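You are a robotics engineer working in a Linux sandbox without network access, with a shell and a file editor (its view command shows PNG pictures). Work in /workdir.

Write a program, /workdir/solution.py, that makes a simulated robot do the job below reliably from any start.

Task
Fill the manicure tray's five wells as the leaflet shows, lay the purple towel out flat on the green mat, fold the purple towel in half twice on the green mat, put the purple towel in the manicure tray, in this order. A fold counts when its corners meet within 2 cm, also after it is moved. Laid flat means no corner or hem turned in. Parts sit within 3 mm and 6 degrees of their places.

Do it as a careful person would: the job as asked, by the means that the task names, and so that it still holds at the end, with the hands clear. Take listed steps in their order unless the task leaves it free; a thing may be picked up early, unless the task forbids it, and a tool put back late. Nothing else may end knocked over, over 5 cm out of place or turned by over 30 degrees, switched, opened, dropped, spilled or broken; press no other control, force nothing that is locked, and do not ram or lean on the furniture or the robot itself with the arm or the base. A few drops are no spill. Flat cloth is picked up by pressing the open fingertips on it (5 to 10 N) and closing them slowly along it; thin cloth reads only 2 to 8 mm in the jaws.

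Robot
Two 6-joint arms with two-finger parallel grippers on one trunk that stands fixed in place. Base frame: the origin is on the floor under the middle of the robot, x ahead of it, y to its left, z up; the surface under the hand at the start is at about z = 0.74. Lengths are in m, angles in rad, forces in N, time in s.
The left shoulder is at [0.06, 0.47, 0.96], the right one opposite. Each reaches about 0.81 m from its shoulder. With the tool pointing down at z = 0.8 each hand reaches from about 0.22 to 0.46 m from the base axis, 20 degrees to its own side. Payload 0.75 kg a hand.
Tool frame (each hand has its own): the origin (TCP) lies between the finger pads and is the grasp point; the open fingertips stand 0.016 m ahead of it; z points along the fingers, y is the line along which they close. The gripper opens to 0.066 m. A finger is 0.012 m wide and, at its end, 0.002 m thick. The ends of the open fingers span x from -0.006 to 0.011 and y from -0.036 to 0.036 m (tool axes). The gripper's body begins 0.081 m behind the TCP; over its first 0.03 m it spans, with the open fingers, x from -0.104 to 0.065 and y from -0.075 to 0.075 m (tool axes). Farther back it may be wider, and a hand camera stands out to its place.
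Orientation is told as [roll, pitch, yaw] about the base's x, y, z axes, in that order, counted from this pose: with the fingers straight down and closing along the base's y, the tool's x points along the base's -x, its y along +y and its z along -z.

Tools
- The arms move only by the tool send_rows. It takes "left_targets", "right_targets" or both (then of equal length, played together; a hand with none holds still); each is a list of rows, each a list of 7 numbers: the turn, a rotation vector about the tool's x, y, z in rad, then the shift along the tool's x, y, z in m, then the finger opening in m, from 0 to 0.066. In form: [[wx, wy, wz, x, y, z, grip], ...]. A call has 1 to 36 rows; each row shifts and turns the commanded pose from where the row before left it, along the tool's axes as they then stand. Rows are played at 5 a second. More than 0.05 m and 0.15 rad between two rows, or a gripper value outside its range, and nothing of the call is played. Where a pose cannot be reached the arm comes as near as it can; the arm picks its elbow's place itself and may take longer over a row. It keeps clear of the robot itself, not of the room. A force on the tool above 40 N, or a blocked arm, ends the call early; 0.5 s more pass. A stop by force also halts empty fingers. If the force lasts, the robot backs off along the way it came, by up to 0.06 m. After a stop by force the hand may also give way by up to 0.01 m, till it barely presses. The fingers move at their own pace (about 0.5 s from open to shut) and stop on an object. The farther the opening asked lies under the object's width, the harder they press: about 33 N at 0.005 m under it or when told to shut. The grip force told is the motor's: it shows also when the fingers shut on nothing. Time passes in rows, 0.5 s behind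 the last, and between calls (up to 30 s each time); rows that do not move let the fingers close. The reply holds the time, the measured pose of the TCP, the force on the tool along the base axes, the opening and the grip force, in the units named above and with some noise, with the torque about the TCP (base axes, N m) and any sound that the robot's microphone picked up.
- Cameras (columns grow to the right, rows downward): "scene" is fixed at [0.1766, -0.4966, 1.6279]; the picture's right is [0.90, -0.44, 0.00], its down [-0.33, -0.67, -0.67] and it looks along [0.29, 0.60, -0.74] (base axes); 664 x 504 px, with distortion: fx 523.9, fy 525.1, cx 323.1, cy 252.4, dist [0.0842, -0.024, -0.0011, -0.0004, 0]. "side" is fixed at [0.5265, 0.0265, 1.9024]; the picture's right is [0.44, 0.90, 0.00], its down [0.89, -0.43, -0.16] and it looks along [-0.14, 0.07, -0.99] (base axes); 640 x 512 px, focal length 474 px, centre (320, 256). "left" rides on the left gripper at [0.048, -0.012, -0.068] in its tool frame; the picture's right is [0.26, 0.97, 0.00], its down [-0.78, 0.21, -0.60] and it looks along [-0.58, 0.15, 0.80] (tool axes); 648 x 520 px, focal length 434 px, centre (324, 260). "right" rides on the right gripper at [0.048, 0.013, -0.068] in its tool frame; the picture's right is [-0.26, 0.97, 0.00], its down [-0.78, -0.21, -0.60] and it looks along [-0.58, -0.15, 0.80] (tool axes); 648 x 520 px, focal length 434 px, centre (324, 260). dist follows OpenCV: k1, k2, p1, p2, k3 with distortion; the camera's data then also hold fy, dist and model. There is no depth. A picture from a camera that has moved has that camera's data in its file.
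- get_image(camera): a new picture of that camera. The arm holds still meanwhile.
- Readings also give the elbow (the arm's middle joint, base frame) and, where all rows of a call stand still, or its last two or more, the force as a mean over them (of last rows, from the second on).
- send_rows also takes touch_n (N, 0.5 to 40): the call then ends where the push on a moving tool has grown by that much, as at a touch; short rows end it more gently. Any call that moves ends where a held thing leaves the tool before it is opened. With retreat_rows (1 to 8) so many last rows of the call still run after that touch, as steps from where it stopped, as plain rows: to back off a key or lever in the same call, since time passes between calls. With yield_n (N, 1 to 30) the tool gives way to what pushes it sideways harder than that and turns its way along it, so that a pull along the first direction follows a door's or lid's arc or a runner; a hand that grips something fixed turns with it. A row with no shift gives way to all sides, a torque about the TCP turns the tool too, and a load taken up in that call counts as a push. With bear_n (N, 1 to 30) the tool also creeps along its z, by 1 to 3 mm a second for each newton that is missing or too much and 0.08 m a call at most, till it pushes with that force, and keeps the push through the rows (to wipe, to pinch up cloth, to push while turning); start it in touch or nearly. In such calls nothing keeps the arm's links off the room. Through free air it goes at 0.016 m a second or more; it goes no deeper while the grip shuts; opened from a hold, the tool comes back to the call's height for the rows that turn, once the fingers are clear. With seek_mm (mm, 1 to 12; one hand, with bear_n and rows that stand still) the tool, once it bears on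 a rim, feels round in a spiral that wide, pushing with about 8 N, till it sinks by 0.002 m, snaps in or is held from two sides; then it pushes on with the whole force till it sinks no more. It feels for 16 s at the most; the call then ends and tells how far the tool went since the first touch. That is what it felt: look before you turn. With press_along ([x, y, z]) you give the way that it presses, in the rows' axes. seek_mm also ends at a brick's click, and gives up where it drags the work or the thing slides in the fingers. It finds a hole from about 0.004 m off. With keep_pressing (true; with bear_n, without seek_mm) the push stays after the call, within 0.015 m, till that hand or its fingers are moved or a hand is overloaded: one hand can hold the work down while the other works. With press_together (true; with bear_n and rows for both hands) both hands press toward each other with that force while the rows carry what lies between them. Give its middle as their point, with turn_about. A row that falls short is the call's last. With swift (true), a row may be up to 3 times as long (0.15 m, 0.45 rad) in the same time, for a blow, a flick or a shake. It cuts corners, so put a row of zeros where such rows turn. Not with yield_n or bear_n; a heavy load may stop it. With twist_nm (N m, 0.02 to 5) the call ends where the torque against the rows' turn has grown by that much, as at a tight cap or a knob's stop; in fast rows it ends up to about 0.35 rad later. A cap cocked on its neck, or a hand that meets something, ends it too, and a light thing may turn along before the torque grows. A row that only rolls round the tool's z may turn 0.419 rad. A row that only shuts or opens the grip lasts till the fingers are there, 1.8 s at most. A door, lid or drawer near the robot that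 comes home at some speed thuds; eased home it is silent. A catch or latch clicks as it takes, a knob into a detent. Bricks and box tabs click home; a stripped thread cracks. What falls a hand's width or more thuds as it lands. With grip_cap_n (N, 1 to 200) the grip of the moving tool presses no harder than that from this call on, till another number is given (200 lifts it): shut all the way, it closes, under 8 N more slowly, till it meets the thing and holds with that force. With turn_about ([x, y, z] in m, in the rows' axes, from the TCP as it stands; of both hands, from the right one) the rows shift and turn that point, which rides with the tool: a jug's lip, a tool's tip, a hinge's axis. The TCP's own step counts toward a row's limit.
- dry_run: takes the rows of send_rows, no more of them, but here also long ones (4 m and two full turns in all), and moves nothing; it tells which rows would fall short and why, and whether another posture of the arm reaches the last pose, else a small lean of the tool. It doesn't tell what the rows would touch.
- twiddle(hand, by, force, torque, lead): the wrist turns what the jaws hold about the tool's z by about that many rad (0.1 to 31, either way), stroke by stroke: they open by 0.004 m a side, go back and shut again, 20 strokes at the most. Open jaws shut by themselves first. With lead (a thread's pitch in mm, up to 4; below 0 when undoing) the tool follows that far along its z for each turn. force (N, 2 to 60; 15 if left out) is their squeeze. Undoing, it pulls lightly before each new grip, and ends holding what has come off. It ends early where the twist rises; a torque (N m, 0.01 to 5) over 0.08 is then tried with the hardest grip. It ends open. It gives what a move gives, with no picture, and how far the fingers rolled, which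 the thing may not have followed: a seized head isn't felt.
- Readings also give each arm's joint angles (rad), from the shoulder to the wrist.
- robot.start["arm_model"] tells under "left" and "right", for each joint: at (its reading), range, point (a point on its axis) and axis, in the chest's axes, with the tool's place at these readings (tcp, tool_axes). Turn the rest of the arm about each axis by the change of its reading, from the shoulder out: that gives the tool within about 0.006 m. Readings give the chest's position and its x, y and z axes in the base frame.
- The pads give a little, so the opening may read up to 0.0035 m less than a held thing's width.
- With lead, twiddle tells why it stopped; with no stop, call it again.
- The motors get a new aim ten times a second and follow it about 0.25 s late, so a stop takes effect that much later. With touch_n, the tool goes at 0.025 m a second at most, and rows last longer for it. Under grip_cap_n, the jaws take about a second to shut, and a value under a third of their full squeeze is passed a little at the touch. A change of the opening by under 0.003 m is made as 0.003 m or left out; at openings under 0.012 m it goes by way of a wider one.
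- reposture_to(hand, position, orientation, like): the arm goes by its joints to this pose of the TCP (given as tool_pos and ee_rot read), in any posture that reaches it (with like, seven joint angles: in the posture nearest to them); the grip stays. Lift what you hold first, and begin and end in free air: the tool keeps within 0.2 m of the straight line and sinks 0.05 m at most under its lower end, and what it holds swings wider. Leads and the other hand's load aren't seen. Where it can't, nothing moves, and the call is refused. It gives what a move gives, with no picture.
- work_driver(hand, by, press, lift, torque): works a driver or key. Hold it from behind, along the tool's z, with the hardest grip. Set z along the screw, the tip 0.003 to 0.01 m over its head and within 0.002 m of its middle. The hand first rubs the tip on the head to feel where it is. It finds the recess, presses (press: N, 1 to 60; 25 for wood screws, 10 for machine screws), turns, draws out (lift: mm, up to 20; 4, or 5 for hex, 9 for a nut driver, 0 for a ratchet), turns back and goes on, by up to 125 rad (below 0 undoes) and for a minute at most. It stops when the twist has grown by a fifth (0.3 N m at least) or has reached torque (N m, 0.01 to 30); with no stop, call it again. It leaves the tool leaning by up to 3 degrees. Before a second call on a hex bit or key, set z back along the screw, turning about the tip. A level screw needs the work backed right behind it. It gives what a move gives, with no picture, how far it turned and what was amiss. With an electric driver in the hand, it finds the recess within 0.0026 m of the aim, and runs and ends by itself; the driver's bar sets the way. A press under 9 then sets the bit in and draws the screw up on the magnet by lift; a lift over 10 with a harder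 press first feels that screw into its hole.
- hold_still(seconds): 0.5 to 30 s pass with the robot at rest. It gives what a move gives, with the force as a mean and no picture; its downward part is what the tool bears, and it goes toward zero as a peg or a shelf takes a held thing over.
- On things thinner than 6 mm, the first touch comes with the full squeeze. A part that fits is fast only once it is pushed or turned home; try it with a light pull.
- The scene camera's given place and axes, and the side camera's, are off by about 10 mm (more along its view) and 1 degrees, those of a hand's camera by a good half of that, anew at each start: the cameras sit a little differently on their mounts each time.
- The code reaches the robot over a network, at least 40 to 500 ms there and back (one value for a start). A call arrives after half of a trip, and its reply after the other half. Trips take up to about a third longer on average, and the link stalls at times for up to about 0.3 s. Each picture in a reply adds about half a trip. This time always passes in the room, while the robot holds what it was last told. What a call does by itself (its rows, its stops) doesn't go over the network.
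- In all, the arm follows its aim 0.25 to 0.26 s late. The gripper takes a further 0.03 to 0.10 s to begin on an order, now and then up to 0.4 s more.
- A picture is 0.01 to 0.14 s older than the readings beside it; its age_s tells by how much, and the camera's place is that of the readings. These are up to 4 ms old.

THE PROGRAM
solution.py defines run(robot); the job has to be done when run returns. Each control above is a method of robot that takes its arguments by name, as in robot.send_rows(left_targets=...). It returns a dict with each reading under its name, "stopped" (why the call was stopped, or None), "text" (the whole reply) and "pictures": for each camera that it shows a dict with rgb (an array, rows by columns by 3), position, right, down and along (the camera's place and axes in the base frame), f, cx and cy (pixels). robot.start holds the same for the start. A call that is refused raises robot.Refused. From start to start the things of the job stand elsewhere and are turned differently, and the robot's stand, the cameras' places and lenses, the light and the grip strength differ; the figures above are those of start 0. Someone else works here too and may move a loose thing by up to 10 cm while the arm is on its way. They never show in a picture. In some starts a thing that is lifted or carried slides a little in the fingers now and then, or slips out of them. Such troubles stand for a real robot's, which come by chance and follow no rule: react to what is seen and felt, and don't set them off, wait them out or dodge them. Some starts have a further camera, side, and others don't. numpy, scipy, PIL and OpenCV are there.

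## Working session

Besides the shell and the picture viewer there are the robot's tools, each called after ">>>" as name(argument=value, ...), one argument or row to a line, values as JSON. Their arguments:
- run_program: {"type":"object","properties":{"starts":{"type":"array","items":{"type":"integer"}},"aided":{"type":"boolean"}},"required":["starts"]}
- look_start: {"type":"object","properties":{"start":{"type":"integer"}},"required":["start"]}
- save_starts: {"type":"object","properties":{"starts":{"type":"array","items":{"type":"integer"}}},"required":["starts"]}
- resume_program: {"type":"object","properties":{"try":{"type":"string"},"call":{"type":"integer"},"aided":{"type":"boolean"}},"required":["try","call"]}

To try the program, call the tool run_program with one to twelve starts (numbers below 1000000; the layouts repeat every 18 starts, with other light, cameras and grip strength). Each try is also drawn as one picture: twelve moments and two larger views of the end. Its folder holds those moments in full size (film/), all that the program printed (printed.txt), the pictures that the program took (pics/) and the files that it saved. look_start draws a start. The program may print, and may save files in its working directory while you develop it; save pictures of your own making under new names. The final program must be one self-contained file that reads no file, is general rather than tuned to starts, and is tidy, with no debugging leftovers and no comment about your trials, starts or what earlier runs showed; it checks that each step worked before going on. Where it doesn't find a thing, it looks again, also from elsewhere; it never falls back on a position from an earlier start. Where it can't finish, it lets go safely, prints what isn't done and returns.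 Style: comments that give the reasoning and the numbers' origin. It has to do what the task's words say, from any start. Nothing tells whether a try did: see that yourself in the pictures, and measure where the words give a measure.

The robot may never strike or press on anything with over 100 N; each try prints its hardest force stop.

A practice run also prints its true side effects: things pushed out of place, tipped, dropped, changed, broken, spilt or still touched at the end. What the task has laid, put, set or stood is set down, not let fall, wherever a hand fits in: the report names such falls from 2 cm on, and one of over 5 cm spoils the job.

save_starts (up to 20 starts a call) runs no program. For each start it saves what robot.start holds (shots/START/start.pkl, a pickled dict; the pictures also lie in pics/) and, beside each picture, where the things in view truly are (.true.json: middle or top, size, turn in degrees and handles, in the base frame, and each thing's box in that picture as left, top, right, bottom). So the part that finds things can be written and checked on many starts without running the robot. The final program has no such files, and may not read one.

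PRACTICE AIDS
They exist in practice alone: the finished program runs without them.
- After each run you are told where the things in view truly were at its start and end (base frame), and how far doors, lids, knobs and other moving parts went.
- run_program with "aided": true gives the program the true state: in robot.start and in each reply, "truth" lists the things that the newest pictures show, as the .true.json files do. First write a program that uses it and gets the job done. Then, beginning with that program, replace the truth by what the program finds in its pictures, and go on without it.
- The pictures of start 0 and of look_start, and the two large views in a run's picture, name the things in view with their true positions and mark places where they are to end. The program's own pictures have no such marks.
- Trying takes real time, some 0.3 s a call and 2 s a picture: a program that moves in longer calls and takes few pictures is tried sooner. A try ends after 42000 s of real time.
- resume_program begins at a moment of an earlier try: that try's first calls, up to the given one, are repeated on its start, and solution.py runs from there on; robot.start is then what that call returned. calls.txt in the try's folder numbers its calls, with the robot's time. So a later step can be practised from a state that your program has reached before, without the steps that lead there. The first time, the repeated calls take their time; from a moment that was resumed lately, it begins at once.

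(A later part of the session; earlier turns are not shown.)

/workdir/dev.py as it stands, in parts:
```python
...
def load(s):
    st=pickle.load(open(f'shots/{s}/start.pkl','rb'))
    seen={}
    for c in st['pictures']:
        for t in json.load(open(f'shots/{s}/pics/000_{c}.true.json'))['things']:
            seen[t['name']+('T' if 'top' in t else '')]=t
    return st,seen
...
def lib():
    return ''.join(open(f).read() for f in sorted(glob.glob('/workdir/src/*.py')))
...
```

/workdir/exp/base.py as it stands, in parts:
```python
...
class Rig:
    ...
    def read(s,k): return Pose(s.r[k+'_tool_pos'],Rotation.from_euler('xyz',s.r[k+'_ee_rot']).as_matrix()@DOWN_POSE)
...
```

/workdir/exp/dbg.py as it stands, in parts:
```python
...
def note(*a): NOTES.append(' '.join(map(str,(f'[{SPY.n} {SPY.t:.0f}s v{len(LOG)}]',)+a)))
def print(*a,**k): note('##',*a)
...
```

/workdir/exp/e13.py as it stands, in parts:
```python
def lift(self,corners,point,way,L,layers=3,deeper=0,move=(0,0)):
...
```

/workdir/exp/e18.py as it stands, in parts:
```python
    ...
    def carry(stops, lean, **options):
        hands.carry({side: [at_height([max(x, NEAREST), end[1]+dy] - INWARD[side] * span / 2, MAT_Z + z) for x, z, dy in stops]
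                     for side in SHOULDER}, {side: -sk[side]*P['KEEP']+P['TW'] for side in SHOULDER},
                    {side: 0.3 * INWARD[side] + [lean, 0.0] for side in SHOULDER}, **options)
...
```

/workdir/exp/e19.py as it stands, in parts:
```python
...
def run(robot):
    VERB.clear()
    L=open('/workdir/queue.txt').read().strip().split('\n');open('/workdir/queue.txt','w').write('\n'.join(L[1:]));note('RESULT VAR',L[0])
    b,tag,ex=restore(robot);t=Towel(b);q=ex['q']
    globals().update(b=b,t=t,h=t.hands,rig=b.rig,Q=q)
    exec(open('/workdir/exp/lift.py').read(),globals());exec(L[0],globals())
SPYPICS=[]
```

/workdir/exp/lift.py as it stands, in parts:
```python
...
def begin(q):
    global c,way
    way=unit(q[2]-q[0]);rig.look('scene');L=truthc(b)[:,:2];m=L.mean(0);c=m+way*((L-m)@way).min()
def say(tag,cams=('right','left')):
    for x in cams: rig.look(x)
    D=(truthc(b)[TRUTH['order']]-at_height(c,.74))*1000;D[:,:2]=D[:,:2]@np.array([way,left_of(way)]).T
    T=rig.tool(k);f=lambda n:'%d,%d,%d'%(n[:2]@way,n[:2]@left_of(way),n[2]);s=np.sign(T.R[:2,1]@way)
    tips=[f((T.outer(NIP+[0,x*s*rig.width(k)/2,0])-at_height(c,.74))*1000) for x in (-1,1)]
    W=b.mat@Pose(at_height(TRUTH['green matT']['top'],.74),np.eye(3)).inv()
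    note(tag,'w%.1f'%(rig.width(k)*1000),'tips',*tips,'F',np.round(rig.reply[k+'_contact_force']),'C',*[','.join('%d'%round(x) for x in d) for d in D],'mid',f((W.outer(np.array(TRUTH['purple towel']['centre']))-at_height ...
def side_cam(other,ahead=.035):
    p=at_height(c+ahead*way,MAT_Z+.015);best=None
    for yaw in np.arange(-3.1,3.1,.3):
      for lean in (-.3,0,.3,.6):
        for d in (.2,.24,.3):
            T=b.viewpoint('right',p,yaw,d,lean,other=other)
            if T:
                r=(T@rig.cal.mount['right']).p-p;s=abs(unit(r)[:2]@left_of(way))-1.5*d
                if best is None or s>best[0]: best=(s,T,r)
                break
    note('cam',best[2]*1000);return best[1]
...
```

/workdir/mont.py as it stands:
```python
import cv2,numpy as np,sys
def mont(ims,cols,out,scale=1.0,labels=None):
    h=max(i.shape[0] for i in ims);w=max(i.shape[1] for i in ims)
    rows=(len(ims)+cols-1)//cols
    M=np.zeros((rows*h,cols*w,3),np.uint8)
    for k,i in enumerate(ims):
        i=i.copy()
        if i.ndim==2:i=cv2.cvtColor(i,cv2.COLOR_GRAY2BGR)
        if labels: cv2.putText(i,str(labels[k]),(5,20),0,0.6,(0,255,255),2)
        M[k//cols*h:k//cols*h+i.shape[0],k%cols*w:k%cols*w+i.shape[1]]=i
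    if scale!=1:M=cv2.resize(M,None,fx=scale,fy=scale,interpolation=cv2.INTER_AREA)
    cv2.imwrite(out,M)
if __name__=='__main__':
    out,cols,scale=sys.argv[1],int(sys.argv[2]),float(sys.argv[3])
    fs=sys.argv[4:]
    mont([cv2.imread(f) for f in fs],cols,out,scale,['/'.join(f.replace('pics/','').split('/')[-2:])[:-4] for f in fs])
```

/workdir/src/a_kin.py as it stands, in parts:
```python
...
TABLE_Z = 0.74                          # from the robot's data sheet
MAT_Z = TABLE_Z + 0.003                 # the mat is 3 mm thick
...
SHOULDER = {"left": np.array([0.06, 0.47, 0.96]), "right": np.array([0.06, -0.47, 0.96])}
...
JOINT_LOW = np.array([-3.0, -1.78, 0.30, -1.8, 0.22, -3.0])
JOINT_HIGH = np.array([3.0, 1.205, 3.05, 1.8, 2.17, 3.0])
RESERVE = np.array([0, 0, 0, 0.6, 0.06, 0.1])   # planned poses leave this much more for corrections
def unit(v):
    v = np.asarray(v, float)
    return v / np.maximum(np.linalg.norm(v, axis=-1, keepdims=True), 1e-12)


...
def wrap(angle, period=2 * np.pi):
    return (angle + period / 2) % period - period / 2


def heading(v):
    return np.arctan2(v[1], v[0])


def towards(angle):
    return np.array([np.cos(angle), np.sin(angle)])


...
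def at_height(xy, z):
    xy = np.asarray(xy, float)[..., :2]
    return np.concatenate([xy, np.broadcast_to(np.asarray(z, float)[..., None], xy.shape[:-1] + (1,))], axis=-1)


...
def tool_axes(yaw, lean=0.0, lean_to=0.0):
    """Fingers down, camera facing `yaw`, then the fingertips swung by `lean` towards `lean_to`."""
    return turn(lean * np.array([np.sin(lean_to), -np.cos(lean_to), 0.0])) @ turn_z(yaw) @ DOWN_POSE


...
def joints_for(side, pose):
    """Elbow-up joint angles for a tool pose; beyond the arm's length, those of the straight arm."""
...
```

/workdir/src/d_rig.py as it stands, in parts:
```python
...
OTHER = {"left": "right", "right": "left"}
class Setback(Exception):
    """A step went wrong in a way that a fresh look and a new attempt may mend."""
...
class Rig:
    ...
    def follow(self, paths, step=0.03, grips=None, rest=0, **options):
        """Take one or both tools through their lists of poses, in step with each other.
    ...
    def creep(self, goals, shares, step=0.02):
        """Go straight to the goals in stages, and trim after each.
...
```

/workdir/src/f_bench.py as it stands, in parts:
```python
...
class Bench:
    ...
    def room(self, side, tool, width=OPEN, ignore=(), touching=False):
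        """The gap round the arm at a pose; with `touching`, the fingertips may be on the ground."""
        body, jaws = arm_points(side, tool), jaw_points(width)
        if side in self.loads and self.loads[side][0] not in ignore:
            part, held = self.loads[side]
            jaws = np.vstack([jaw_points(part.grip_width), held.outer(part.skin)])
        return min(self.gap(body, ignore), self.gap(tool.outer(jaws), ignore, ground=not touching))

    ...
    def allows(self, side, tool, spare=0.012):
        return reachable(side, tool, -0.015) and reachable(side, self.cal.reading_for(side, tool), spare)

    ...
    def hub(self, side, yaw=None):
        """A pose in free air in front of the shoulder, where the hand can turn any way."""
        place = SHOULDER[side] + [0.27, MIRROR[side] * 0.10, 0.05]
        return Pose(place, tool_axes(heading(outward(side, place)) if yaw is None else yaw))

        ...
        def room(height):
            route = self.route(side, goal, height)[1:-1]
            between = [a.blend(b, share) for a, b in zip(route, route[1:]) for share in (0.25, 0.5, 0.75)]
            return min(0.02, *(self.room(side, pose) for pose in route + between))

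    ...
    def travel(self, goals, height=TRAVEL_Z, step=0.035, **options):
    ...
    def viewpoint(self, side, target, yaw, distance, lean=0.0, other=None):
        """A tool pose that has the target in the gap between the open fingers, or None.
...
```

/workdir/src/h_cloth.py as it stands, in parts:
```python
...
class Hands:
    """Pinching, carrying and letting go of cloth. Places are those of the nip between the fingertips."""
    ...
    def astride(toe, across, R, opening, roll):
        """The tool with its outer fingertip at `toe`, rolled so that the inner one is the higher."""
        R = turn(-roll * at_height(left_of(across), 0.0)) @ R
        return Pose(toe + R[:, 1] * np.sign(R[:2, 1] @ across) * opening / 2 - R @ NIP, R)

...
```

View /workdir/v/m.png

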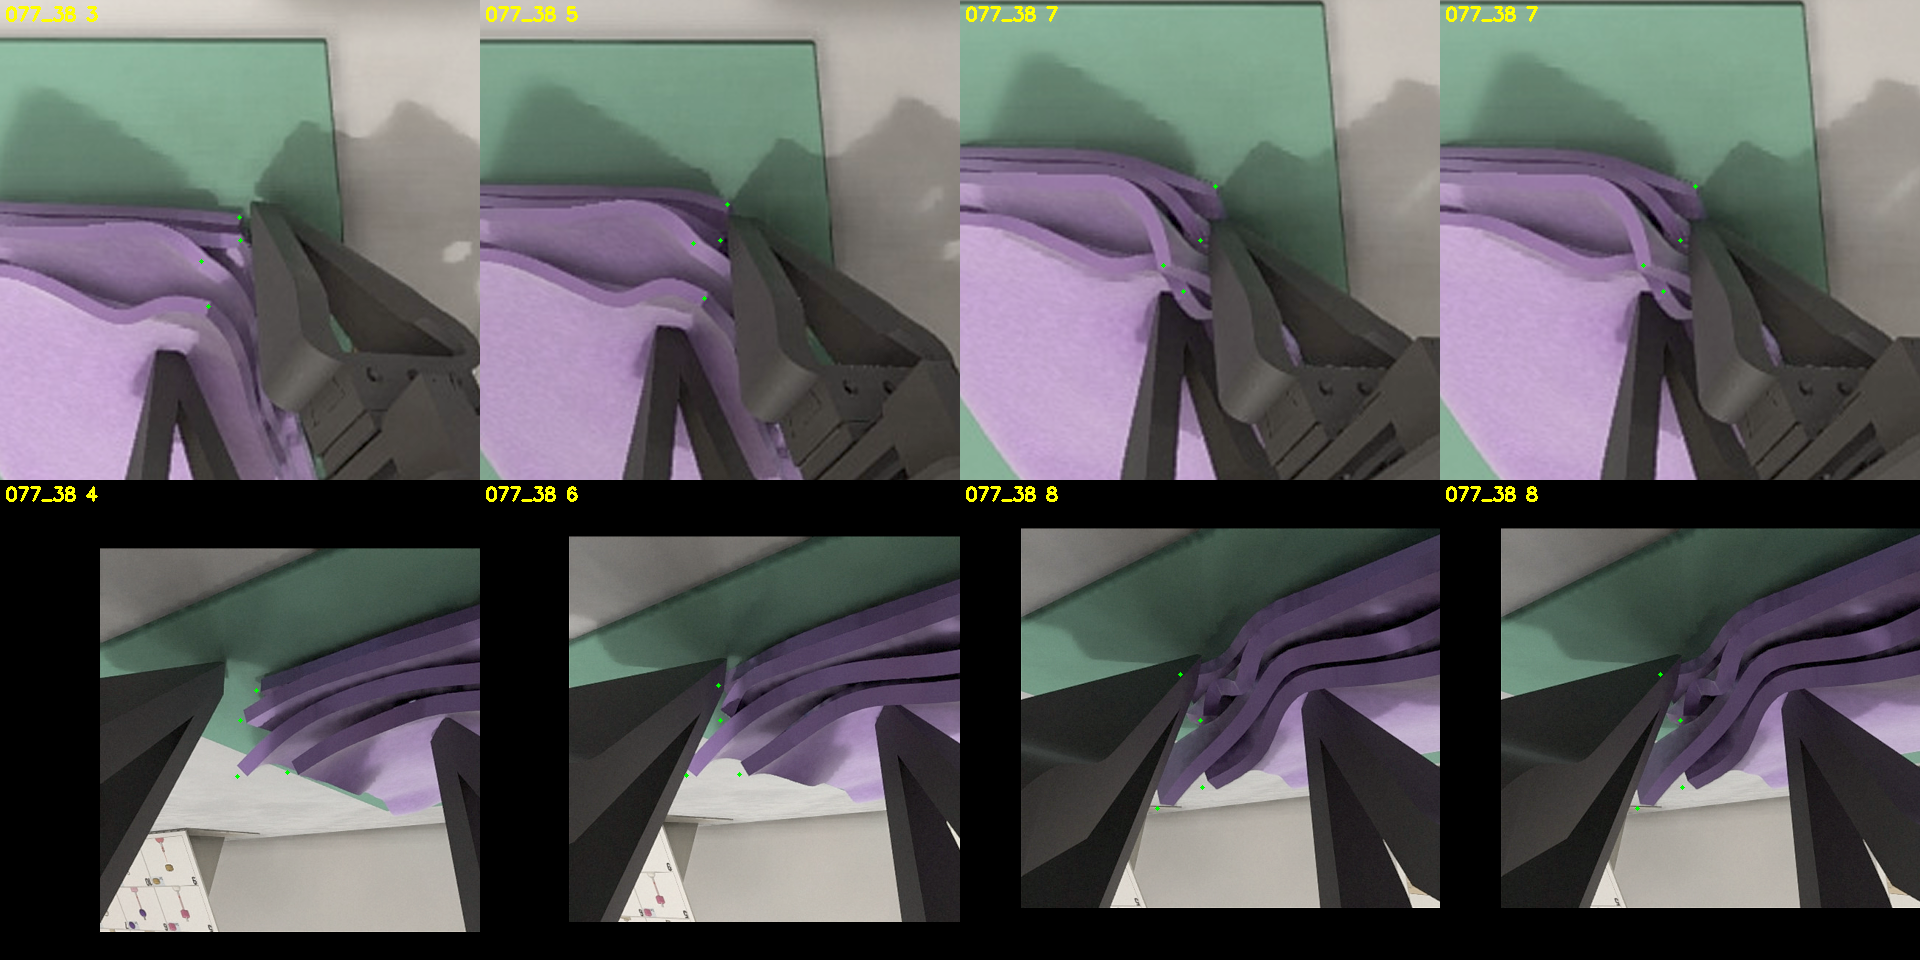

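```bash
cd /workdir && for e in e9 e11 e12; do echo "--- $e"; cat exp/$e.py | cut -c1-250; done; for r in 046 048 049 050 051 052 053 057 058; do echo $r; grep -h "shut\|  up\|high\|laid" runs/${r}_start27/notes.txt | cut -c14-170; done
```

```text
--- e9
ATTEMPTS=2
@spied
def run(robot):
    VERB.clear()
    if robot.start['t']<1:
        rig=Rig(robot);b=Bench(rig);f=Filling(b);f.find_parts(b.survey(),PARTS);f.run()
        t=Towel(b)
        for n in range(2):
            globals().update(VAR[(n+int(robot.start['left_tool_pos'][0]*1e4))%2]);note('RESULT aside',ASIDE)
            t.run()
            for p in PARTS: note('final',p.name,*vs_truth(b,p,f.well(p)))
        return
    b,tag,ex=restore(robot);t=Towel(b)
    S=['fold_lengthwise','fold_across','even_out','stow']
    if tag in S:
        q=ex['q']
        for n in S[S.index(tag):]: q=getattr(t,n)(q)
        return
    t.last_seen=np.array(TRUTH['purple towel']['centre']);t.run()
SPYPICS=[]

VAR=[dict(ASIDE=.042,ARCH=([(.005,.9,.09,0,.05),(.03,.78,.15,0,.1),(.03,.5,.19,0,.1),(.03,.4,.175,0,.1)],[(.024,.18,.125,0,.2),(.015,.045,.065,0,.3)])),
 dict(ASIDE=.053,ARCH=([(0,.93,.06,.3,0),(.003,.8,.09,.6,0),(.01,.6,.12,.6,0),(.015,.45,.15,.5,0),(.015,.33,.165,.4,0)],[(.012,.17,.13,.2,0),(.006,.06,.08,0,0),(0,.015,.05,0,0)]))]
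globals().update(VAR[0])
--- e11

@spied
def run(robot):
    VERB.clear()
    b,tag,ex=restore(robot);t=Towel(b)
    q=ex['q']
    getattr(t,tag)(q)
SPYPICS=['down','shut','up','high','laid']
--- e12
def fold(self, corners, aside, path, deep=.005):
    hands, side, b = self.hands, "left", self.bench
    away, along = axes_of(corners)
    hands.pinch({side: hands.pinch_plan(side, corners[3] + aside * away, -along, 2, 0.1, deeper=deep)})
    inset = (aside - 0.007) * away + (.039+deep) * along
    end = corners[0] + inset
    L = norm(end - hands.nip(side)[:2]);note('L',L)
    post=np.array([corners[1][0]+.03,corners[0][1]-.17,MAT_Z+.2])
    b.travel({'right':hands.pose_at('right',post,1.9,.75*towards(1.9))})
    for P in path:
        if P is None:
            C=truthc(b)[TRUTH['order']];corners=corners+C[0,:2]-[.005,.002]-corners[0];end=corners[0]+inset;continue
        x,y,z,lean,tws=P
        hands.carry({side: [at_height(end + x * away + y*L * along, MAT_Z + z)]},{side: heading(-along) - tws}, {side: lean * along}, step=0.014)
        self.rig.look('right');note('high',x,y,z,tw())
    hands.settle({side: at_height(end, MAT_Z + 0.024)})
    hands.let_go({side: -along})
    self.rig.look('right')
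    result(self,'fold2',corners)
@spied
def run(robot):
    VERB.clear()
    b,tag,ex=restore(robot);t=Towel(b)
    fold(t,ex['q'],.055,[(0,.93,.06,.3,0),(.005,.5,.19,.2,0),(.005,.0,.385,0,0),(.005,.2,.34,0,0),(.005,.42,.28,0,0),(.005,.72,.195,0,0),None,(.012,.33,.165,.4,0),(.012,.17,.13,.2,0),(.006,.06,.08,0,0),(0,.015,.045,0,0)])
SPYPICS=[]
046
    shut l w6.3 nip[405 255   1] miss[-2 -4 -1] 355,-106,6 376,279,6 372,283,25 349,-101,10 open 0.48 top 28
    up l w4.5 nip[395 255  35] miss[ 7 -4 14] 355,-106,6 373,278,27 355,274,58 349,-101,10 open 0.48 top 60
    high l w4.5 nip[402  83 170] miss[3 0 8] 355,-106,6 372,103,163 356,96,185 349,-101,10 open 0.3 top 196
    laid l w4.5 nip[391 -57  24] miss[ 0 -2  3] 353,-106,6 355,-66,24 343,-64,25 346,-100,10 open 0.26 top 62
048
    shut l w7.5 nip[390 254   0] miss[-2 -6  0] 354,-107,6 371,269,7 371,269,32 348,-101,10 open 0.47 top 32
    up l w4.5 nip[380 254  36] miss[ 7 -5 14] 354,-107,6 363,267,41 359,268,64 348,-101,10 open 0.47 top 64
    high l w4.2 nip[402  89 171] miss[ 1 -5  8] 354,-107,6 397,111,176 397,115,195 348,-101,10 open 0.28 top 195
    laid l w4.2 nip[376 -56  27] miss[-1 -1  0] 353,-107,6 355,-45,29 340,-56,34 347,-101,10 open 0.25 top 58
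049
    shut l w4.8 nip[390 255   1] miss[-2 -6 -1] 
    up l w4.5 nip[381 255  35] miss[ 7 -5 15] 
 high 0.02 0.9 0.09 355,-109,6 378,238,92 372,227,115 349,-103,10 open 0.44 top 115
 high 0.06 0.75 0.15 355,-109,6 422,190,157 415,178,177 349,-103,10 open 0.36 top 177
 high 0.08 0.5 0.18 355,-109,6 441,110,182 435,99,205 349,-103,10 open 0.29 top 205
 high 0.08 0.35 0.165 355,-109,6 440,64,162 432,55,187 349,-103,10 open 0.28 top 187
 high 0.075 0.2 0.12 355,-109,6 433,17,113 422,8,138 349,-103,10 open 0.28 top 138
 high 0.04 0.08 0.075 355,-109,6 396,-24,69 385,-29,87 349,-103,10 open 0.26 top 99
 high 0.015 0.025 0.045 354,-109,6 369,-42,34 360,-45,49 348,-103,10 open 0.25 top 68
    laid l w4.5 nip[381 -68  30] miss[-2  1 -3] 
050
    shut l w8.4 nip[425 255   1] miss[-2 -5 -1] 
    up l w7.5 nip[415 255  33] miss[ 7 -5 17] 
 high 0 0.9 0.09 357,-111,6 369,259,68 350,251,87 350,-105,10 open 0.44 top 102
 high 0 0.75 0.15 357,-111,6 376,216,138 352,203,158 350,-105,10 open 0.39 top 166
 high 0 0.5 0.19 357,-111,6 369,129,180 351,118,198 350,-105,10 open 0.29 top 211
 high 0 0.35 0.175 357,-111,6 370,83,165 350,70,185 350,-105,10 open 0.27 top 198
 high 0 0.17 0.13 357,-111,6 369,23,121 349,11,140 350,-105,10 open 0.25 top 157
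 high 0 0.06 0.08 357,-111,6 359,-25,61 345,-33,72 350,-105,10 open 0.25 top 105
 high 0 0.015 0.045 357,-111,6 360,-65,37 348,-71,37 350,-105,8 open 0.25 top 75
    laid l w6.9 nip[414 -67  26] miss[0 0 1] 
051
    shut l w8.1 nip[411 255   1] miss[-3 -6 -1] 
    up l w6.9 nip[399 254  35] miss[ 8 -4 15] 
 high 0 0.93 0.055 355,-107,6 363,252,67 347,230,81 349,-102,10 open 0.45 top 83
 high 0 0.8 0.075 355,-107,6 365,203,94 349,161,90 349,-102,10 open 0.41 top 96
 high 0.005 0.6 0.1 355,-107,6 372,144,111 361,86,98 349,-102,10 open 0.37 top 111
 high 0.01 0.45 0.135 355,-107,6 370,103,125 357,56,135 349,-102,10 open 0.33 top 140
 high 0.01 0.33 0.165 355,-107,6 369,62,151 352,30,167 349,-102,10 open 0.28 top 171
 high 0.01 0.17 0.13 355,-107,6 372,15,124 353,-7,143 349,-102,10 open 0.26 top 151
 high 0.005 0.06 0.08 355,-107,6 364,-20,75 351,-30,92 349,-102,10 open 0.26 top 102
] high 0 0.015 0.045 355,-107,6 354,-58,46 346,-56,56 349,-102,10 open 0.26 top 78
]    laid l w6.3 nip[398 -64  18] miss[ 1 -3  9] 
052
    shut l w9.0 nip[398 255   1] miss[-2 -5 -1] 
    up l w9.0 nip[388 254  35] miss[ 8 -4 14] 
 high 0 0.93 0.055 356,-111,6 356,243,67 348,236,78 350,-105,10 open 0.45 top 79
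 high 0 0.8 0.075 356,-111,6 356,196,91 348,185,99 350,-105,10 open 0.42 top 99
 high 0.005 0.6 0.1 356,-111,6 360,137,112 351,126,118 350,-105,10 open 0.36 top 118
 high 0.01 0.45 0.135 356,-111,6 364,94,130 356,87,140 350,-105,10 open 0.32 top 142
 high 0.01 0.33 0.165 356,-111,6 362,55,155 354,52,166 350,-105,10 open 0.28 top 168
 high 0.01 0.17 0.13 356,-111,6 364,6,133 357,6,144 350,-105,10 open 0.26 top 149
 high 0.005 0.06 0.08 356,-111,6 358,-32,88 352,-29,97 350,-105,10 open 0.26 top 101
] high 0 0.015 0.045 356,-111,6 349,-50,47 345,-43,53 350,-105,10 open 0.26 top 64
]    laid l w8.7 nip[387 -67  27] miss[0 0 0] 
053
    shut l w7.5 nip[423 256   1] miss[-3 -6 -1] 
    up l w7.2 nip[413 255  33] miss[ 8 -5 17] 
 high 0 0.93 0.055 356,-109,6 373,268,49 353,254,70 350,-103,10 open 0.45 top 82
 high 0 0.8 0.075 356,-109,6 375,226,86 345,188,94 350,-103,10 open 0.41 top 104
 high 0 0.6 0.1 356,-109,6 368,157,101 345,129,106 350,-103,10 open 0.36 top 127
 high 0 0.45 0.135 356,-109,6 369,115,111 350,99,120 350,-103,10 open 0.33 top 152
 high 0 0.33 0.165 356,-109,6 370,74,131 348,61,150 350,-103,10 open 0.28 top 184
 high 0 0.17 0.13 356,-109,6 373,25,109 349,11,129 350,-103,10 open 0.26 top 166
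 high 0 0.06 0.08 356,-109,6 360,-28,56 345,-56,77 350,-103,10 open 0.26 top 111
] high 0 0.015 0.045 356,-109,6 371,-33,45 353,-84,42 350,-103,10 open 0.25 top 83
]    laid l w4.2 nip[411 -65  21] miss[ 2 -1  6] 
057
    shut l w8.4 nip[410 255   1] miss[-3 -6 -1] 
    up l w7.5 nip[400 255  34] miss[ 7 -5 16] 
 high 0 0.93 0.06 356,-106,6 356,254,70 348,246,81 350,-101,10 open 0.45 top 88
 high 0.003 0.8 0.1 356,-106,6 362,213,116 352,204,123 350,-101,10 open 0.39 top 124
 high 0.005 0.5 0.19 356,-106,6 371,126,195 355,113,200 350,-101,10 open 0.28 top 212
 high 0.005 0.25 0.28 356,-106,6 377,49,252 359,40,260 350,-101,10 open 0.19 top 290
 high 0.005 0.1 0.325 356,-106,6 382,-2,283 366,-7,290 350,-101,10 open 0.13 top 334
 high 0.005 0.3 0.27 356,-106,6 379,66,260 362,61,271 350,-100,10 open 0.2 top 293
 high 0.005 0.52 0.195 356,-106,6 378,137,177 361,130,188 350,-100,10 open 0.3 top 209
] high 0.012 0.33 0.165 356,-106,6 375,72,160 366,67,162 350,-100,10 open 0.27 top 193
] high 0.012 0.17 0.13 356,-106,6 380,25,115 370,20,119 350,-100,10 open 0.26 top 150
] high 0.006 0.06 0.08 356,-106,6 363,-20,60 355,-22,64 350,-100,10 open 0.25 top 95
] high 0 0.015 0.045 356,-106,6 356,-43,34 348,-49,35 350,-100,10 open 0.25 top 73
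]    laid l w6.0 nip[399 -66  23] miss[ 0 -1  4] 
058
    shut l w7.2 nip[410 255   1] miss[-2 -5 -1] 
    up l w6.9 nip[399 255  35] miss[ 8 -5 15] 
 high 0 0.93 0.06 356,-105,6 358,256,70 354,255,74 350,-99,10 open 0.45 top 87
 high 0.005 0.5 0.19 356,-105,6 366,120,194 360,116,196 350,-99,10 open 0.28 top 215
 high 0.005 0.0 0.385 365,-78,6 385,-42,331 375,-49,332 361,-70,12 open 0.1 top 390
 high 0.005 0.2 0.34 370,-65,6 378,29,313 368,23,314 364,-58,7 open 0.14 top 363
 high 0.005 0.42 0.28 370,-65,6 382,102,261 366,94,265 364,-58,9 open 0.22 top 296
 high 0.005 0.72 0.195 373,-69,6 393,200,177 365,193,193 367,-63,9 open 0.33 top 216
 high 0.012 0.33 0.165 373,-69,6 396,114,162 388,107,163 367,-63,9 open 0.27 top 199
] high 0.012 0.17 0.13 373,-69,6 398,67,126 389,59,126 367,-63,9 open 0.26 top 166
] high 0.006 0.06 0.08 373,-69,6 384,25,63 377,20,67 367,-63,10 open 0.25 top 108
] high 0 0.015 0.045 373,-69,6 378,8,33 371,2,34 367,-63,9 open 0.25 top 78
]    laid l w4.5 nip[416 -23  23] miss[ 0 -2  4] 
```

```bash
cd /workdir && python3 - <<'E'
s=open('exp/lift.py').read()
s=s.replace("T=b.viewpoint('right',p","T=b.viewpoint(OTHER[k],p").replace("rig.cal.mount['right']","rig.cal.mount[OTHER[k]]")
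s+='''
def spade(d,z,w,roll):
    p=at_height(c+d*way,MAT_Z+z);best=None
    for yaw in (heading(way)+np.pi/2*SG,heading(way)-np.pi/2*SG):
        T=h.astride(p,way,tool_axes(yaw),w,roll)
        if b.allows(k,T,.008): return T
    raise Setback('reach')
SG=1
def scoop(path,roll=.96,w=.06,step=.003):
    T=lambda d,z,w=w,r=roll:spade(d/1000,z/1000,w,r)
    b.travel({k:T(-20,80),OTHER[k]:b.hub(OTHER[k])},TABLE_Z+.16,grips={k:w});note('room',b.room(k,T(-10,0),w,touching=True))
    rig.creep({k:T(-14,8)},[.4,.7,1.]);say('near',[k])
    for d,z in path:
        rig.follow({k:[T(d,z)]},step);say('%d,%d'%(d,z),[k])
    rig.follow({k:[T(d,z+12,0.,.85)]},.002,grips={k:0},grip_cap_n=200,rest=3);say('shut',[k])
    h.holding[k]=wrap(h.yaw(k)-heading(way));rig.trim[k][:]=0
    h.carry({k:[at_height(c+a*way,MAT_Z+z) for a,z in ((.06,.06),(.105,.12))]},{k:heading(way)},{k:.5*way},step=.018);say('one',[k])
'''
open('exp/lift.py','w').write(s)
E
cat > queue.txt <<'E'
k='right';begin(Q[0]);scoop([(-8,0),(8,0),(20,0),(32,0),(45,0)])
k='right';begin(Q[0]);scoop([(-8,0),(10,0),(18,20),(38,5),(48,2)])
E
```

```text
(no output)
```

>>> resume_program(
  try="066_start38",
  call=457,
  aided=true,
)

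```text
start 38: the program ran to its end; ended at 854 s after 3 calls; force stops 0; side effects: none; picture: runs/078_start38/film.png
truly, at the start (base frame, m): manicure tray middle [0.6, 0.459, 0.751], turned 2.0 degrees; red polish bottle middle [0.36, 0.207, 0.775], turned -31.0 degrees; remover bottle middle [0.385, 0.361, 0.789], turned 8.0 degrees; cuticle cream jar middle [0.405, 0.465, 0.76], turned -149.0 degrees; pink polish bottle middle [0.385, -0.377, 0.775], turned -110.0 degrees; nail buffer block middle [0.378, -0.27, 0.785], turned 90.0 degrees; purple towel middle [0.584, -0.3, 0.762], its own corners [[0.534, -0.203, 0.743], [0.549, -0.337, 0.742], [0.652, -0.415, 0.743], [0.621, -0.148, 0.747]], 28% lying open; green mat top [0.561, 0.07, 0.743], turned 90.0 degrees; manicure tray top [0.568, 0.458, 0.746], turned 92.0 degrees
truly, at the end (base frame, m): manicure tray middle [0.598, 0.459, 0.751], turned 3.0 degrees; red polish bottle middle [0.704, 0.408, 0.783], turned -88.0 degrees; remover bottle middle [0.697, 0.563, 0.797], turned -88.0 degrees; cuticle cream jar middle [0.702, 0.461, 0.768], turned 80.0 degrees; pink polish bottle middle [0.706, 0.36, 0.783], turned -87.0 degrees; nail buffer block middle [0.699, 0.514, 0.793], turned 2.0 degrees; purple towel middle [0.468, -0.015, 0.755], its own corners [[0.399, -0.11, 0.755], [0.403, -0.116, 0.769], [0.405, -0.1, 0.769], [0.403, -0.108, 0.746]], 26% lying open; green mat top [0.561, 0.07, 0.743], turned 90.0 degrees; manicure tray top [0.567, 0.458, 0.746], turned 93.0 degrees; white round bead middle [0.556, -0.54, 0.753], turned -90.0 degrees
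~~~~^^^^^^^^^^^^^^^^
  File "<string>", line 1, in <module>
  File "<string>", line 43, in scoop
  File "<string>", line 42, in <lambda>
  File "<string>", line 39, in spade
<run_path>.Setback: reach

[3 0s v3] end real 3 cpu 1 MB 167
```

>>> resume_program(
  try="066_start38",
  call=457,
  aided=true,
)

```text
start 38: the program ran to its end; ended at 854 s after 3 calls; force stops 0; side effects: none; picture: runs/079_start38/film.png
truly, at the start (base frame, m): manicure tray middle [0.6, 0.459, 0.751], turned 2.0 degrees; red polish bottle middle [0.36, 0.207, 0.775], turned -31.0 degrees; remover bottle middle [0.385, 0.361, 0.789], turned 8.0 degrees; cuticle cream jar middle [0.405, 0.465, 0.76], turned -149.0 degrees; pink polish bottle middle [0.385, -0.377, 0.775], turned -110.0 degrees; nail buffer block middle [0.378, -0.27, 0.785], turned 90.0 degrees; purple towel middle [0.584, -0.3, 0.762], its own corners [[0.534, -0.203, 0.743], [0.549, -0.337, 0.742], [0.652, -0.415, 0.743], [0.621, -0.148, 0.747]], 28% lying open; green mat top [0.561, 0.07, 0.743], turned 90.0 degrees; manicure tray top [0.568, 0.458, 0.746], turned 92.0 degrees
truly, at the end (base frame, m): manicure tray middle [0.598, 0.459, 0.751], turned 3.0 degrees; red polish bottle middle [0.704, 0.408, 0.783], turned -88.0 degrees; remover bottle middle [0.697, 0.563, 0.797], turned -88.0 degrees; cuticle cream jar middle [0.702, 0.461, 0.768], turned 80.0 degrees; pink polish bottle middle [0.706, 0.36, 0.783], turned -87.0 degrees; nail buffer block middle [0.699, 0.514, 0.793], turned 2.0 degrees; purple towel middle [0.468, -0.015, 0.755], its own corners [[0.399, -0.11, 0.755], [0.403, -0.116, 0.769], [0.405, -0.1, 0.769], [0.403, -0.108, 0.746]], 26% lying open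; green mat top [0.561, 0.07, 0.743], turned 90.0 degrees; manicure tray top [0.567, 0.458, 0.746], turned 93.0 degrees; white round bead middle [0.556, -0.54, 0.753], turned -90.0 degrees
~~~~^^^^^^^^^^^^^^^^
  File "<string>", line 1, in <module>
  File "<string>", line 43, in scoop
  File "<string>", line 42, in <lambda>
  File "<string>", line 39, in spade
<run_path>.Setback: reach

[3 0s v3] end real 3 cpu 1 MB 166
```

```bash
cd /workdir && cat > n.sh <<'E'
#!/bin/sh
cd /workdir; for d in $(ls runs | tail -$1); do echo $d; grep -v "^ \|^Trace\|restored\|end real\|^$\|footprint" runs/$d/notes.txt | sed 's/^\[[0-9]* [0-9]*s //' | cut -c1-${2:-170}; done
E
chmod +x n.sh; ./n.sh 2; python3 show.py 6 0.5 078_38 5:11 079_38 5:11
```

```text
078_start38
v0] RESULT VAR k='right';begin(Q[0]);scoop([(-8,0),(8,0),(20,0),(32,0),(45,0)])
v3] Traceback (most recent call last):
<run_path>.Setback: reach
079_start38
v0] RESULT VAR k='right';begin(Q[0]);scoop([(-8,0),(10,0),(18,20),(38,5),(48,2)])
v3] Traceback (most recent call last):
<run_path>.Setback: reachTraceback (most recent call last):
  File "/workdir/show.py", line 26, in <module>
    ims.append(draw(V[i]));lab.append(f'{r} {i} {V.log[i]["cam"]}')
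                    ~^^^
  File "/workdir/dev.py", line 34, in __getitem__
    e=L[i];p=dict(e['pic']);p['rgb']=cv2.imdecode(p['rgb'],1)
      ~^^^
IndexError: list index out of range
```

View /workdir/v/m.png

```text
The path /workdir/v/m.png does not exist. Please provide a valid path.
```

```bash
cd /workdir && sed -n 22,34p src/a_kin.py; sed -n 112,180p src/a_kin.py; python3 - <<'E'
from dev import *
exec(lib())
st,_=load(0)
print([ (j['range']) for j in st['arm_model']['left']['joints']] if 'joints' in st['arm_model']['left'] else st['arm_model']['left'])
np.set_printoptions(precision=2,suppress=True)
for r in (.3,.35,.4,.45,.5,.55,.6,.65,.7):
    out=[]
    for off in (0,.35,.7,1.2,1.6):
        way=towards(-.7+off);p=at_height(SHOULDER['left'][:2]+r*towards(-.7),MAT_Z)
        T=Hands.astride(p,way,tool_axes(heading(way)+np.pi/2),.06,.96)
        q=joints_for('left',T)
        out.append('   --   '*2 if q is None else '%.2f %5.2f %5.2f'%(q[2],q[3],q[4]))
    print(r,*out,sep=' | ')
E
```

```text
# Link lengths and joint ranges, taken from robot.start["arm_model"].
SHOULDER = {"left": np.array([0.06, 0.47, 0.96]), "right": np.array([0.06, -0.47, 0.96])}
MIRROR = {"left": -1.0, "right": 1.0}   # the left arm counts its three roll joints backwards
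UPPER_ARM = np.array([0.0596, 0.0, 0.3])
FOREARM = 0.3
HAND = 0.1997
# The elbow (straight at 0.2) and the wrist (straight at 0) are kept bent, off their singularities,
# and the forearm is not rolled over.
JOINT_LOW = np.array([-3.0, -1.78, 0.30, -1.8, 0.22, -3.0])
JOINT_HIGH = np.array([3.0, 1.205, 3.05, 1.8, 2.17, 3.0])
RESERVE = np.array([0, 0, 0, 0.6, 0.06, 0.1])   # planned poses leave this much more for corrections



def tool_axes(yaw, lean=0.0, lean_to=0.0):
    """Fingers down, camera facing `yaw`, then the fingertips swung by `lean` towards `lean_to`."""
    return turn(lean * np.array([np.sin(lean_to), -np.cos(lean_to), 0.0])) @ turn_z(yaw) @ DOWN_POSE


def joint_frames(side, q):
    """A point on each joint's axis, the axes, and the tool's pose, for six joint angles."""
    m = MIRROR[side]
    chain = (((0, 0, 0), (0, 0, m)), ((0, 0, 0), (0, 1, 0)), (UPPER_ARM, (0, 1, 0)),
             ((0, 0, FOREARM), (0, 0, m)), ((0, 0, 0), (0, 1, 0)), ((0, 0, 0), (0, 0, m)))
    p, R, points, axes = SHOULDER[side], np.eye(3), [], []
    for (link, axis), angle in zip(chain, q):
        p = p + R @ link
        points.append(p)
        axes.append(R @ axis)
        R = R @ turn(np.multiply(axis, angle))
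    return np.array(points), np.array(axes), Pose(p + R[:, 2] * HAND, R)


def joints_for(side, pose):
    """Elbow-up joint angles for a tool pose; beyond the arm's length, those of the straight arm."""
    w = pose.p - HAND * pose.R[:, 2] - SHOULDER[side]
    upper, crank = norm(UPPER_ARM), np.arctan2(UPPER_ARM[0], UPPER_ARM[2])
    cos_bend = np.clip((w @ w - upper ** 2 - FOREARM ** 2) / (2 * upper * FOREARM), -1, 1)
    bend, swing = np.arccos(cos_bend), heading(w)
    lift = (np.arctan2(norm(w[:2]), w[2]) - crank
            - np.arctan2(FOREARM * np.sin(bend), upper + FOREARM * cos_bend))
    R = (turn_z(swing) @ turn([0, lift + bend + crank, 0])).T @ pose.R
    m = MIRROR[side]
    return np.array([m * swing, lift, bend + crank, m * np.arctan2(R[1, 2], R[0, 2]),
                     np.arccos(np.clip(R[2, 2], -1, 1)), m * np.arctan2(R[2, 1], -R[2, 0])])


def outward(side, point):
    """The level direction in which the arm stretches to get to a point."""
    return at_height(unit(np.asarray(point)[:2] - SHOULDER[side][:2]), 0.0)


def reachable(side, pose, spare=0.012, reserve=0.0):
    """Whether the arm gets there with `spare` metres of stretch left for corrections."""
    q = joints_for(side, pose.shifted(outward(side, pose.p) * spare))
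    return bool(np.all(q > JOINT_LOW - reserve) and np.all(q < JOINT_HIGH + reserve))


def attainable(side, pose):
    """Whether a pose may be commanded. A straighter arm than this reads false forces, and its elbow may snap through."""
    return reachable(side, pose, 0.004, RESERVE)


def drawn_in(side, pose):
    """The pose, shifted towards the shoulder if the wrist would else come within 4 mm of full stretch."""
    wrist = pose.p - HAND * pose.R[:, 2] - SHOULDER[side]
    return pose.shifted(unit(wrist) * min(0.0, norm(UPPER_ARM) + FOREARM - 0.004 - norm(wrist)))


def within_reach(side, pose):
    """The pose itself, or else one that is drawn in and turned towards an easy lean as little as need be."""
    if attainable(side, pose):
        return pose
    way = outward(side, pose.p)
    swing = np.cross(pose.R[:, 2], unit(0.7 * way - UP))
    for amount in np.linspace(0.1, 3.0, 60) ** 2:
        for back, share in ((0.05, 0.0), (0.0, 1.0), (0.035, 0.7)):
            nearer = pose.nudged(np.r_[swing * min(share * amount, 1.2), -way * back * amount])
            if attainable(side, nearer):
                return nearer
    return joint_frames(side, np.clip(joints_for(side, pose), JOINT_LOW, JOINT_HIGH))[2]
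{'at': [0.67178, -0.02443, 0.0, 1.55614, -0.00017, 1.62577, 0.66724], 'range': [[-3.05433, 3.05433], [-1.81514, 1.22173], [0.0, 0.0], [0.03491, 3.10669], [-3.05433, 3.05433], [-1.8326, 2.19911], [-3.05433, 3.05433]], 'point': [[0.06, 0.47, -0.048], [0.06, 0.47, 0.0], [0.06, 0.47, 0.0], [0.1008, 0.4375, 0.3014], [0.2573, 0.3132, 0.3092], [0.3355, 0.251, 0.3131], [0.3342, 0.252, 0.2084]], 'axis': [[0.0, 0.0, -1.0], [0.6223, 0.7827, 0.0], [0.0, 0.0, 0.0], [0.6223, 0.7827, 0.0], [-0.7821, 0.6219, -0.0391], [0.6223, 0.7827, 0.0001], [0.0123, -0.0099, 0.9999]], 'slides': [False, False, False, False, False, False, False], 'tcp': [0.3331, 0.2529, 0.1134], 'tool_axes': [[-0.9999, 0.0036, 0.0115], [0.0037, 0.9999, 0.0099], [-0.0115, 0.0099, -0.9999]]}
0.3 | 2.82  3.12  1.19 | 2.76 -2.51  1.08 | 2.62 -1.92  0.96 | 2.34 -1.24  1.02 | 2.11 -0.88  1.19
0.35 | 2.66  3.13  0.99 | 2.61 -2.53  0.94 | 2.46 -1.92  0.90 | 2.18 -1.24  1.04 | 1.93 -0.89  1.24
0.4 | 2.49  3.13  0.83 | 2.44 -2.51  0.82 | 2.30 -1.89  0.85 | 2.00 -1.23  1.05 | 1.72 -0.90  1.30
0.45 | 2.31  3.13  0.69 | 2.26 -2.47  0.71 | 2.11 -1.83  0.79 | 1.80 -1.20  1.07 | 1.49 -0.90  1.37
0.5 | 2.12  3.13  0.56 | 2.07 -2.39  0.61 | 1.92 -1.75  0.75 | 1.57 -1.16  1.10 | 1.20 -0.89  1.45
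0.55 | 1.91  3.13  0.43 | 1.86 -2.26  0.51 | 1.70 -1.63  0.72 | 1.30 -1.11  1.14 | 0.80 -0.89  1.56
0.6 | 1.68  3.12  0.30 | 1.63 -2.06  0.43 | 1.45 -1.48  0.71 | 0.95 -1.06  1.21 | 0.20 -0.92  1.74
0.65 | 1.42  3.11  0.15 | 1.36 -1.73  0.37 | 1.14 -1.30  0.72 | 0.20 -0.97  1.40 | 0.20 -0.93  1.73
0.7 | 1.10  0.17  0.03 | 1.01 -1.26  0.38 | 0.67 -1.06  0.80 | 0.20 -0.97  1.39 | 0.20 -0.93  1.72
```

```bash
cd /workdir && cat >> exp/lift.py <<'E'
JOINT_LOW[3]=-2.55;JOINT_HIGH[3]=2.55;RESERVE[3]=.4
E
cat > queue.txt <<'E'
k='right';begin(Q[0]);way=towards(heading(way)+.25);scoop([(-8,0),(8,0),(20,0),(32,0),(45,0)])
k='right';begin(Q[0]);way=towards(heading(way)+.25);scoop([(-8,0),(10,0),(18,20),(38,5),(48,2)])
E
python3 - <<'E'
from dev import *
exec(lib())
d=pickle.load(open('runs/066_start38/ckpt_457.pkl','rb'));q=d['extra'][1][0][1][1][0];print(q)
way=unit(q[2]-q[0]);way=towards(heading(way)+.25)
for s in (1,-1):
  for dd,z in ((-.02,.08),(0,0),(.045,0)):
    print(joints_for('right',Hands.astride(at_height(q[0]+dd*way,MAT_Z+z),way,tool_axes(heading(way)+s*np.pi/2),.06,.96)).round(2))
E
```

```text
[[ 0.39839084 -0.11819028]
 [ 0.54649784 -0.10438901]
 [ 0.5388518   0.08493668]
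 [ 0.38782055  0.08599994]]
[0.59 0.36 2.19 2.02 0.56 2.23]
[0.63 0.64 2.09 2.29 0.65 1.95]
[0.69 0.69 1.94 2.26 0.56 2.05]
[ 0.58  0.37  2.17  1.99  0.56 -0.89]
[ 0.61  0.64  2.08  2.26  0.64 -1.18]
[ 0.68  0.7   1.92  2.23  0.56 -1.07]
```

>>> resume_program(
  try="066_start38",
  call=457,
  aided=true,
)

```text
start 38: the program ran to its end; ended at 883 s after 23 calls; force stops 0; side effects: man towel is still touched; picture: runs/080_start38/film.png
truly, at the start (base frame, m): manicure tray middle [0.6, 0.459, 0.751], turned 2.0 degrees; red polish bottle middle [0.36, 0.207, 0.775], turned -31.0 degrees; remover bottle middle [0.385, 0.361, 0.789], turned 8.0 degrees; cuticle cream jar middle [0.405, 0.465, 0.76], turned -149.0 degrees; pink polish bottle middle [0.385, -0.377, 0.775], turned -110.0 degrees; nail buffer block middle [0.378, -0.27, 0.785], turned 90.0 degrees; purple towel middle [0.584, -0.3, 0.762], its own corners [[0.534, -0.203, 0.743], [0.549, -0.337, 0.742], [0.652, -0.415, 0.743], [0.621, -0.148, 0.747]], 28% lying open; green mat top [0.561, 0.07, 0.743], turned 90.0 degrees; manicure tray top [0.568, 0.458, 0.746], turned 92.0 degrees
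truly, at the end (base frame, m): manicure tray middle [0.598, 0.459, 0.751], turned 3.0 degrees; red polish bottle middle [0.704, 0.408, 0.783], turned -88.0 degrees; remover bottle middle [0.697, 0.563, 0.797], turned -88.0 degrees; cuticle cream jar middle [0.702, 0.461, 0.768], turned 80.0 degrees; pink polish bottle middle [0.706, 0.36, 0.783], turned -87.0 degrees; nail buffer block middle [0.699, 0.514, 0.793], turned 2.0 degrees; purple towel middle [0.464, -0.023, 0.757], its own corners [[0.4, -0.1, 0.792], [0.407, -0.102, 0.805], [0.41, -0.093, 0.797], [0.413, -0.072, 0.753]], 24% lying open; green mat top [0.561, 0.07, 0.743], turned 90.0 degrees; manicure tray top [0.567, 0.458, 0.746], turned 93.0 degrees
[23 882s v11] end real 67 cpu 1 MB 167
```

```bash
cd /workdir && ./n.sh 1; python3 show.py 4 0.7 080_38 3:11
```

```text
080_start38
v0] RESULT VAR k='right';begin(Q[0]);way=towards(heading(way)+.25);scoop([(-8,0),(8,0),(20,0),(32,0),(45,0)])
v3] room 0.018767818075483333
v4] near w59.8 tips -13,0,11 20,0,60 F [-6. -4.  5.] C 6,-2,6 3,1,15 -1,-5,29 15,-1,29 mid 116,-30,15
v5] -8,0 w59.6 tips -8,0,4 25,0,53 F [-6. -5.  8.] C 6,-2,6 3,1,15 -1,-5,29 15,-1,29 mid 116,-30,15
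v6] 8,0 w59.6 tips 7,-3,4 41,-3,53 F [-7. -8.  9.] C 10,-1,6 3,1,15 0,-4,29 15,-1,29 mid 116,-31,15
v7] 20,0 w59.8 tips 19,-3,4 53,-3,53 F [-6. -7.  6.] C 22,-2,5 4,1,23 1,-7,34 16,-1,35 mid 117,-30,15
v8] 32,0 w59.8 tips 30,-4,4 64,-4,53 F [-8. -9.  8.] C 36,-2,6 4,1,26 2,-7,40 20,-1,44 mid 117,-30,15
v9] 45,0 w59.6 tips 43,-5,4 77,-5,53 F [-6. -9.  7.] C 48,-3,7 8,1,34 5,-7,45 22,-2,49 mid 117,-30,16
v10] shut w11.0 tips 46,0,9 53,0,17 F [ 2.  3. -0.] C 47,1,10 9,2,41 7,-4,55 18,-4,49 mid 110,-30,16
v10] !! send_rows None {'right hand out of reach, approached as far as the arm can': 'row 2 (row 2: joint 6 at its end (1 is at the shoulder); short by 0.004 m and 0.052 
v11] one w11.0 tips 42,2,12 51,2,19 F [-0. -1. -0.] C 44,1,13 13,4,52 13,-3,65 23,-3,57 mid 107,-29,17
```

View /workdir/v/m.png

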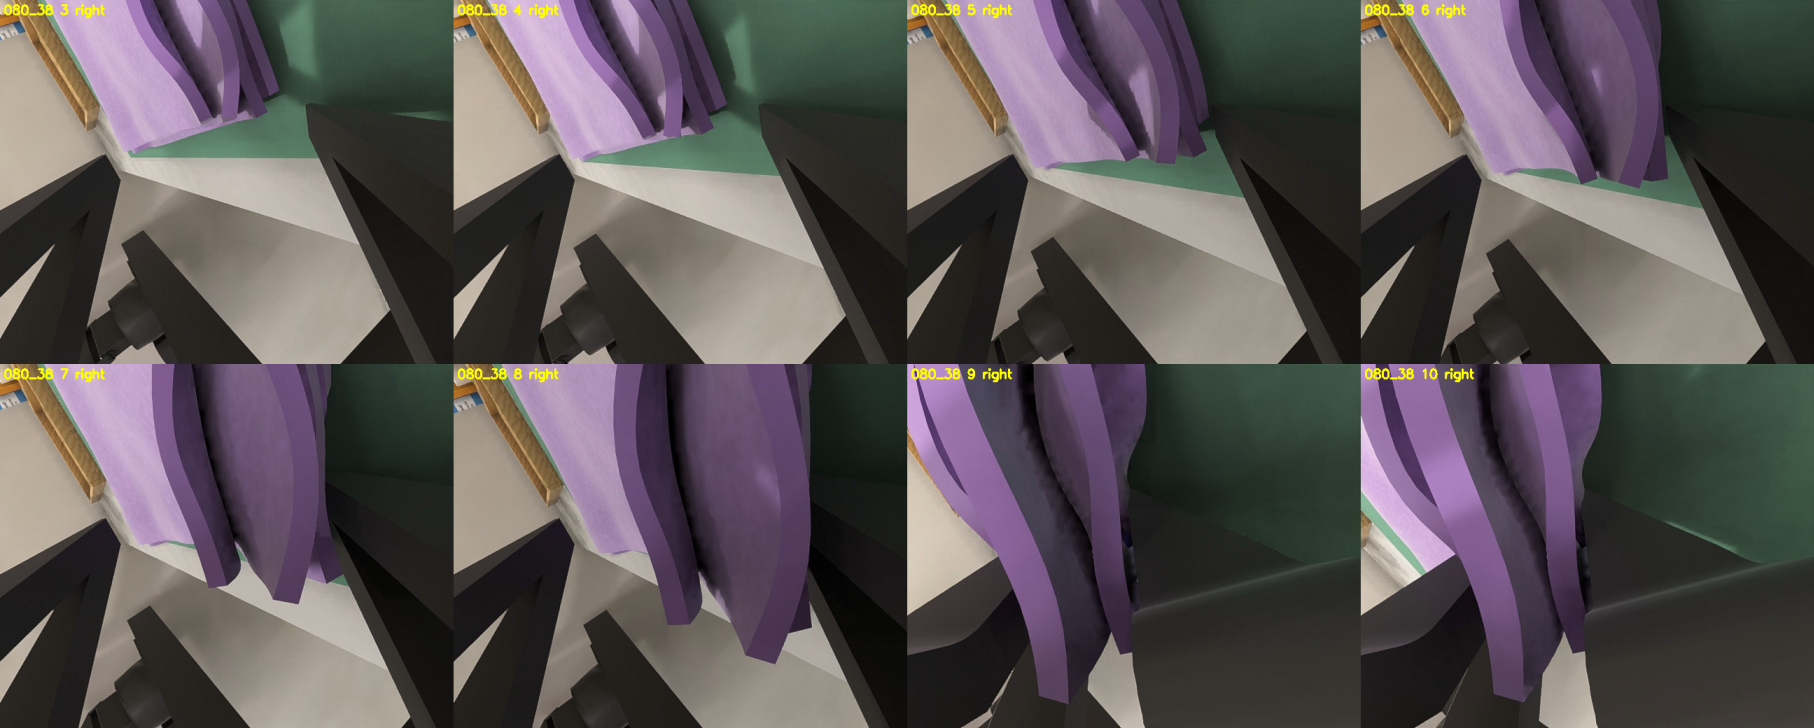

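```bash
cd /workdir && cat > queue.txt <<'E'
SG=-1;k='right';begin(Q[0]);way=towards(heading(way)+.25);scoop([(-8,0),(10,0),(18,20),(38,5),(48,2)])
SG=-1;k='right';begin(Q[0]);way=towards(heading(way)+.25);scoop([(-8,-6),(8,-6),(20,-6),(32,-3),(45,0)],1.04)
E
```

```text
(no output)
```

>>> resume_program(
  try="066_start38",
  call=457,
  aided=true,
)

```text
start 38: the program ran to its end; ended at 881 s after 22 calls; force stops 0; side effects: man towel is still touched; picture: runs/081_start38/film.png
truly, at the start (base frame, m): manicure tray middle [0.6, 0.459, 0.751], turned 2.0 degrees; red polish bottle middle [0.36, 0.207, 0.775], turned -31.0 degrees; remover bottle middle [0.385, 0.361, 0.789], turned 8.0 degrees; cuticle cream jar middle [0.405, 0.465, 0.76], turned -149.0 degrees; pink polish bottle middle [0.385, -0.377, 0.775], turned -110.0 degrees; nail buffer block middle [0.378, -0.27, 0.785], turned 90.0 degrees; purple towel middle [0.584, -0.3, 0.762], its own corners [[0.534, -0.203, 0.743], [0.549, -0.337, 0.742], [0.652, -0.415, 0.743], [0.621, -0.148, 0.747]], 28% lying open; green mat top [0.561, 0.07, 0.743], turned 90.0 degrees; manicure tray top [0.568, 0.458, 0.746], turned 92.0 degrees
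truly, at the end (base frame, m): manicure tray middle [0.598, 0.459, 0.751], turned 3.0 degrees; red polish bottle middle [0.704, 0.408, 0.783], turned -88.0 degrees; remover bottle middle [0.697, 0.563, 0.797], turned -88.0 degrees; cuticle cream jar middle [0.702, 0.461, 0.768], turned 80.0 degrees; pink polish bottle middle [0.706, 0.36, 0.783], turned -87.0 degrees; nail buffer block middle [0.699, 0.514, 0.793], turned 2.0 degrees; purple towel middle [0.463, -0.006, 0.79], its own corners [[0.422, -0.038, 0.899], [0.43, -0.044, 0.913], [0.428, -0.033, 0.905], [0.393, -0.109, 0.754]], 23% lying open; green mat top [0.561, 0.07, 0.743], turned 90.0 degrees; manicure tray top [0.567, 0.458, 0.746], turned 93.0 degrees
[22 881s v11] end real 86 cpu 1 MB 167
```

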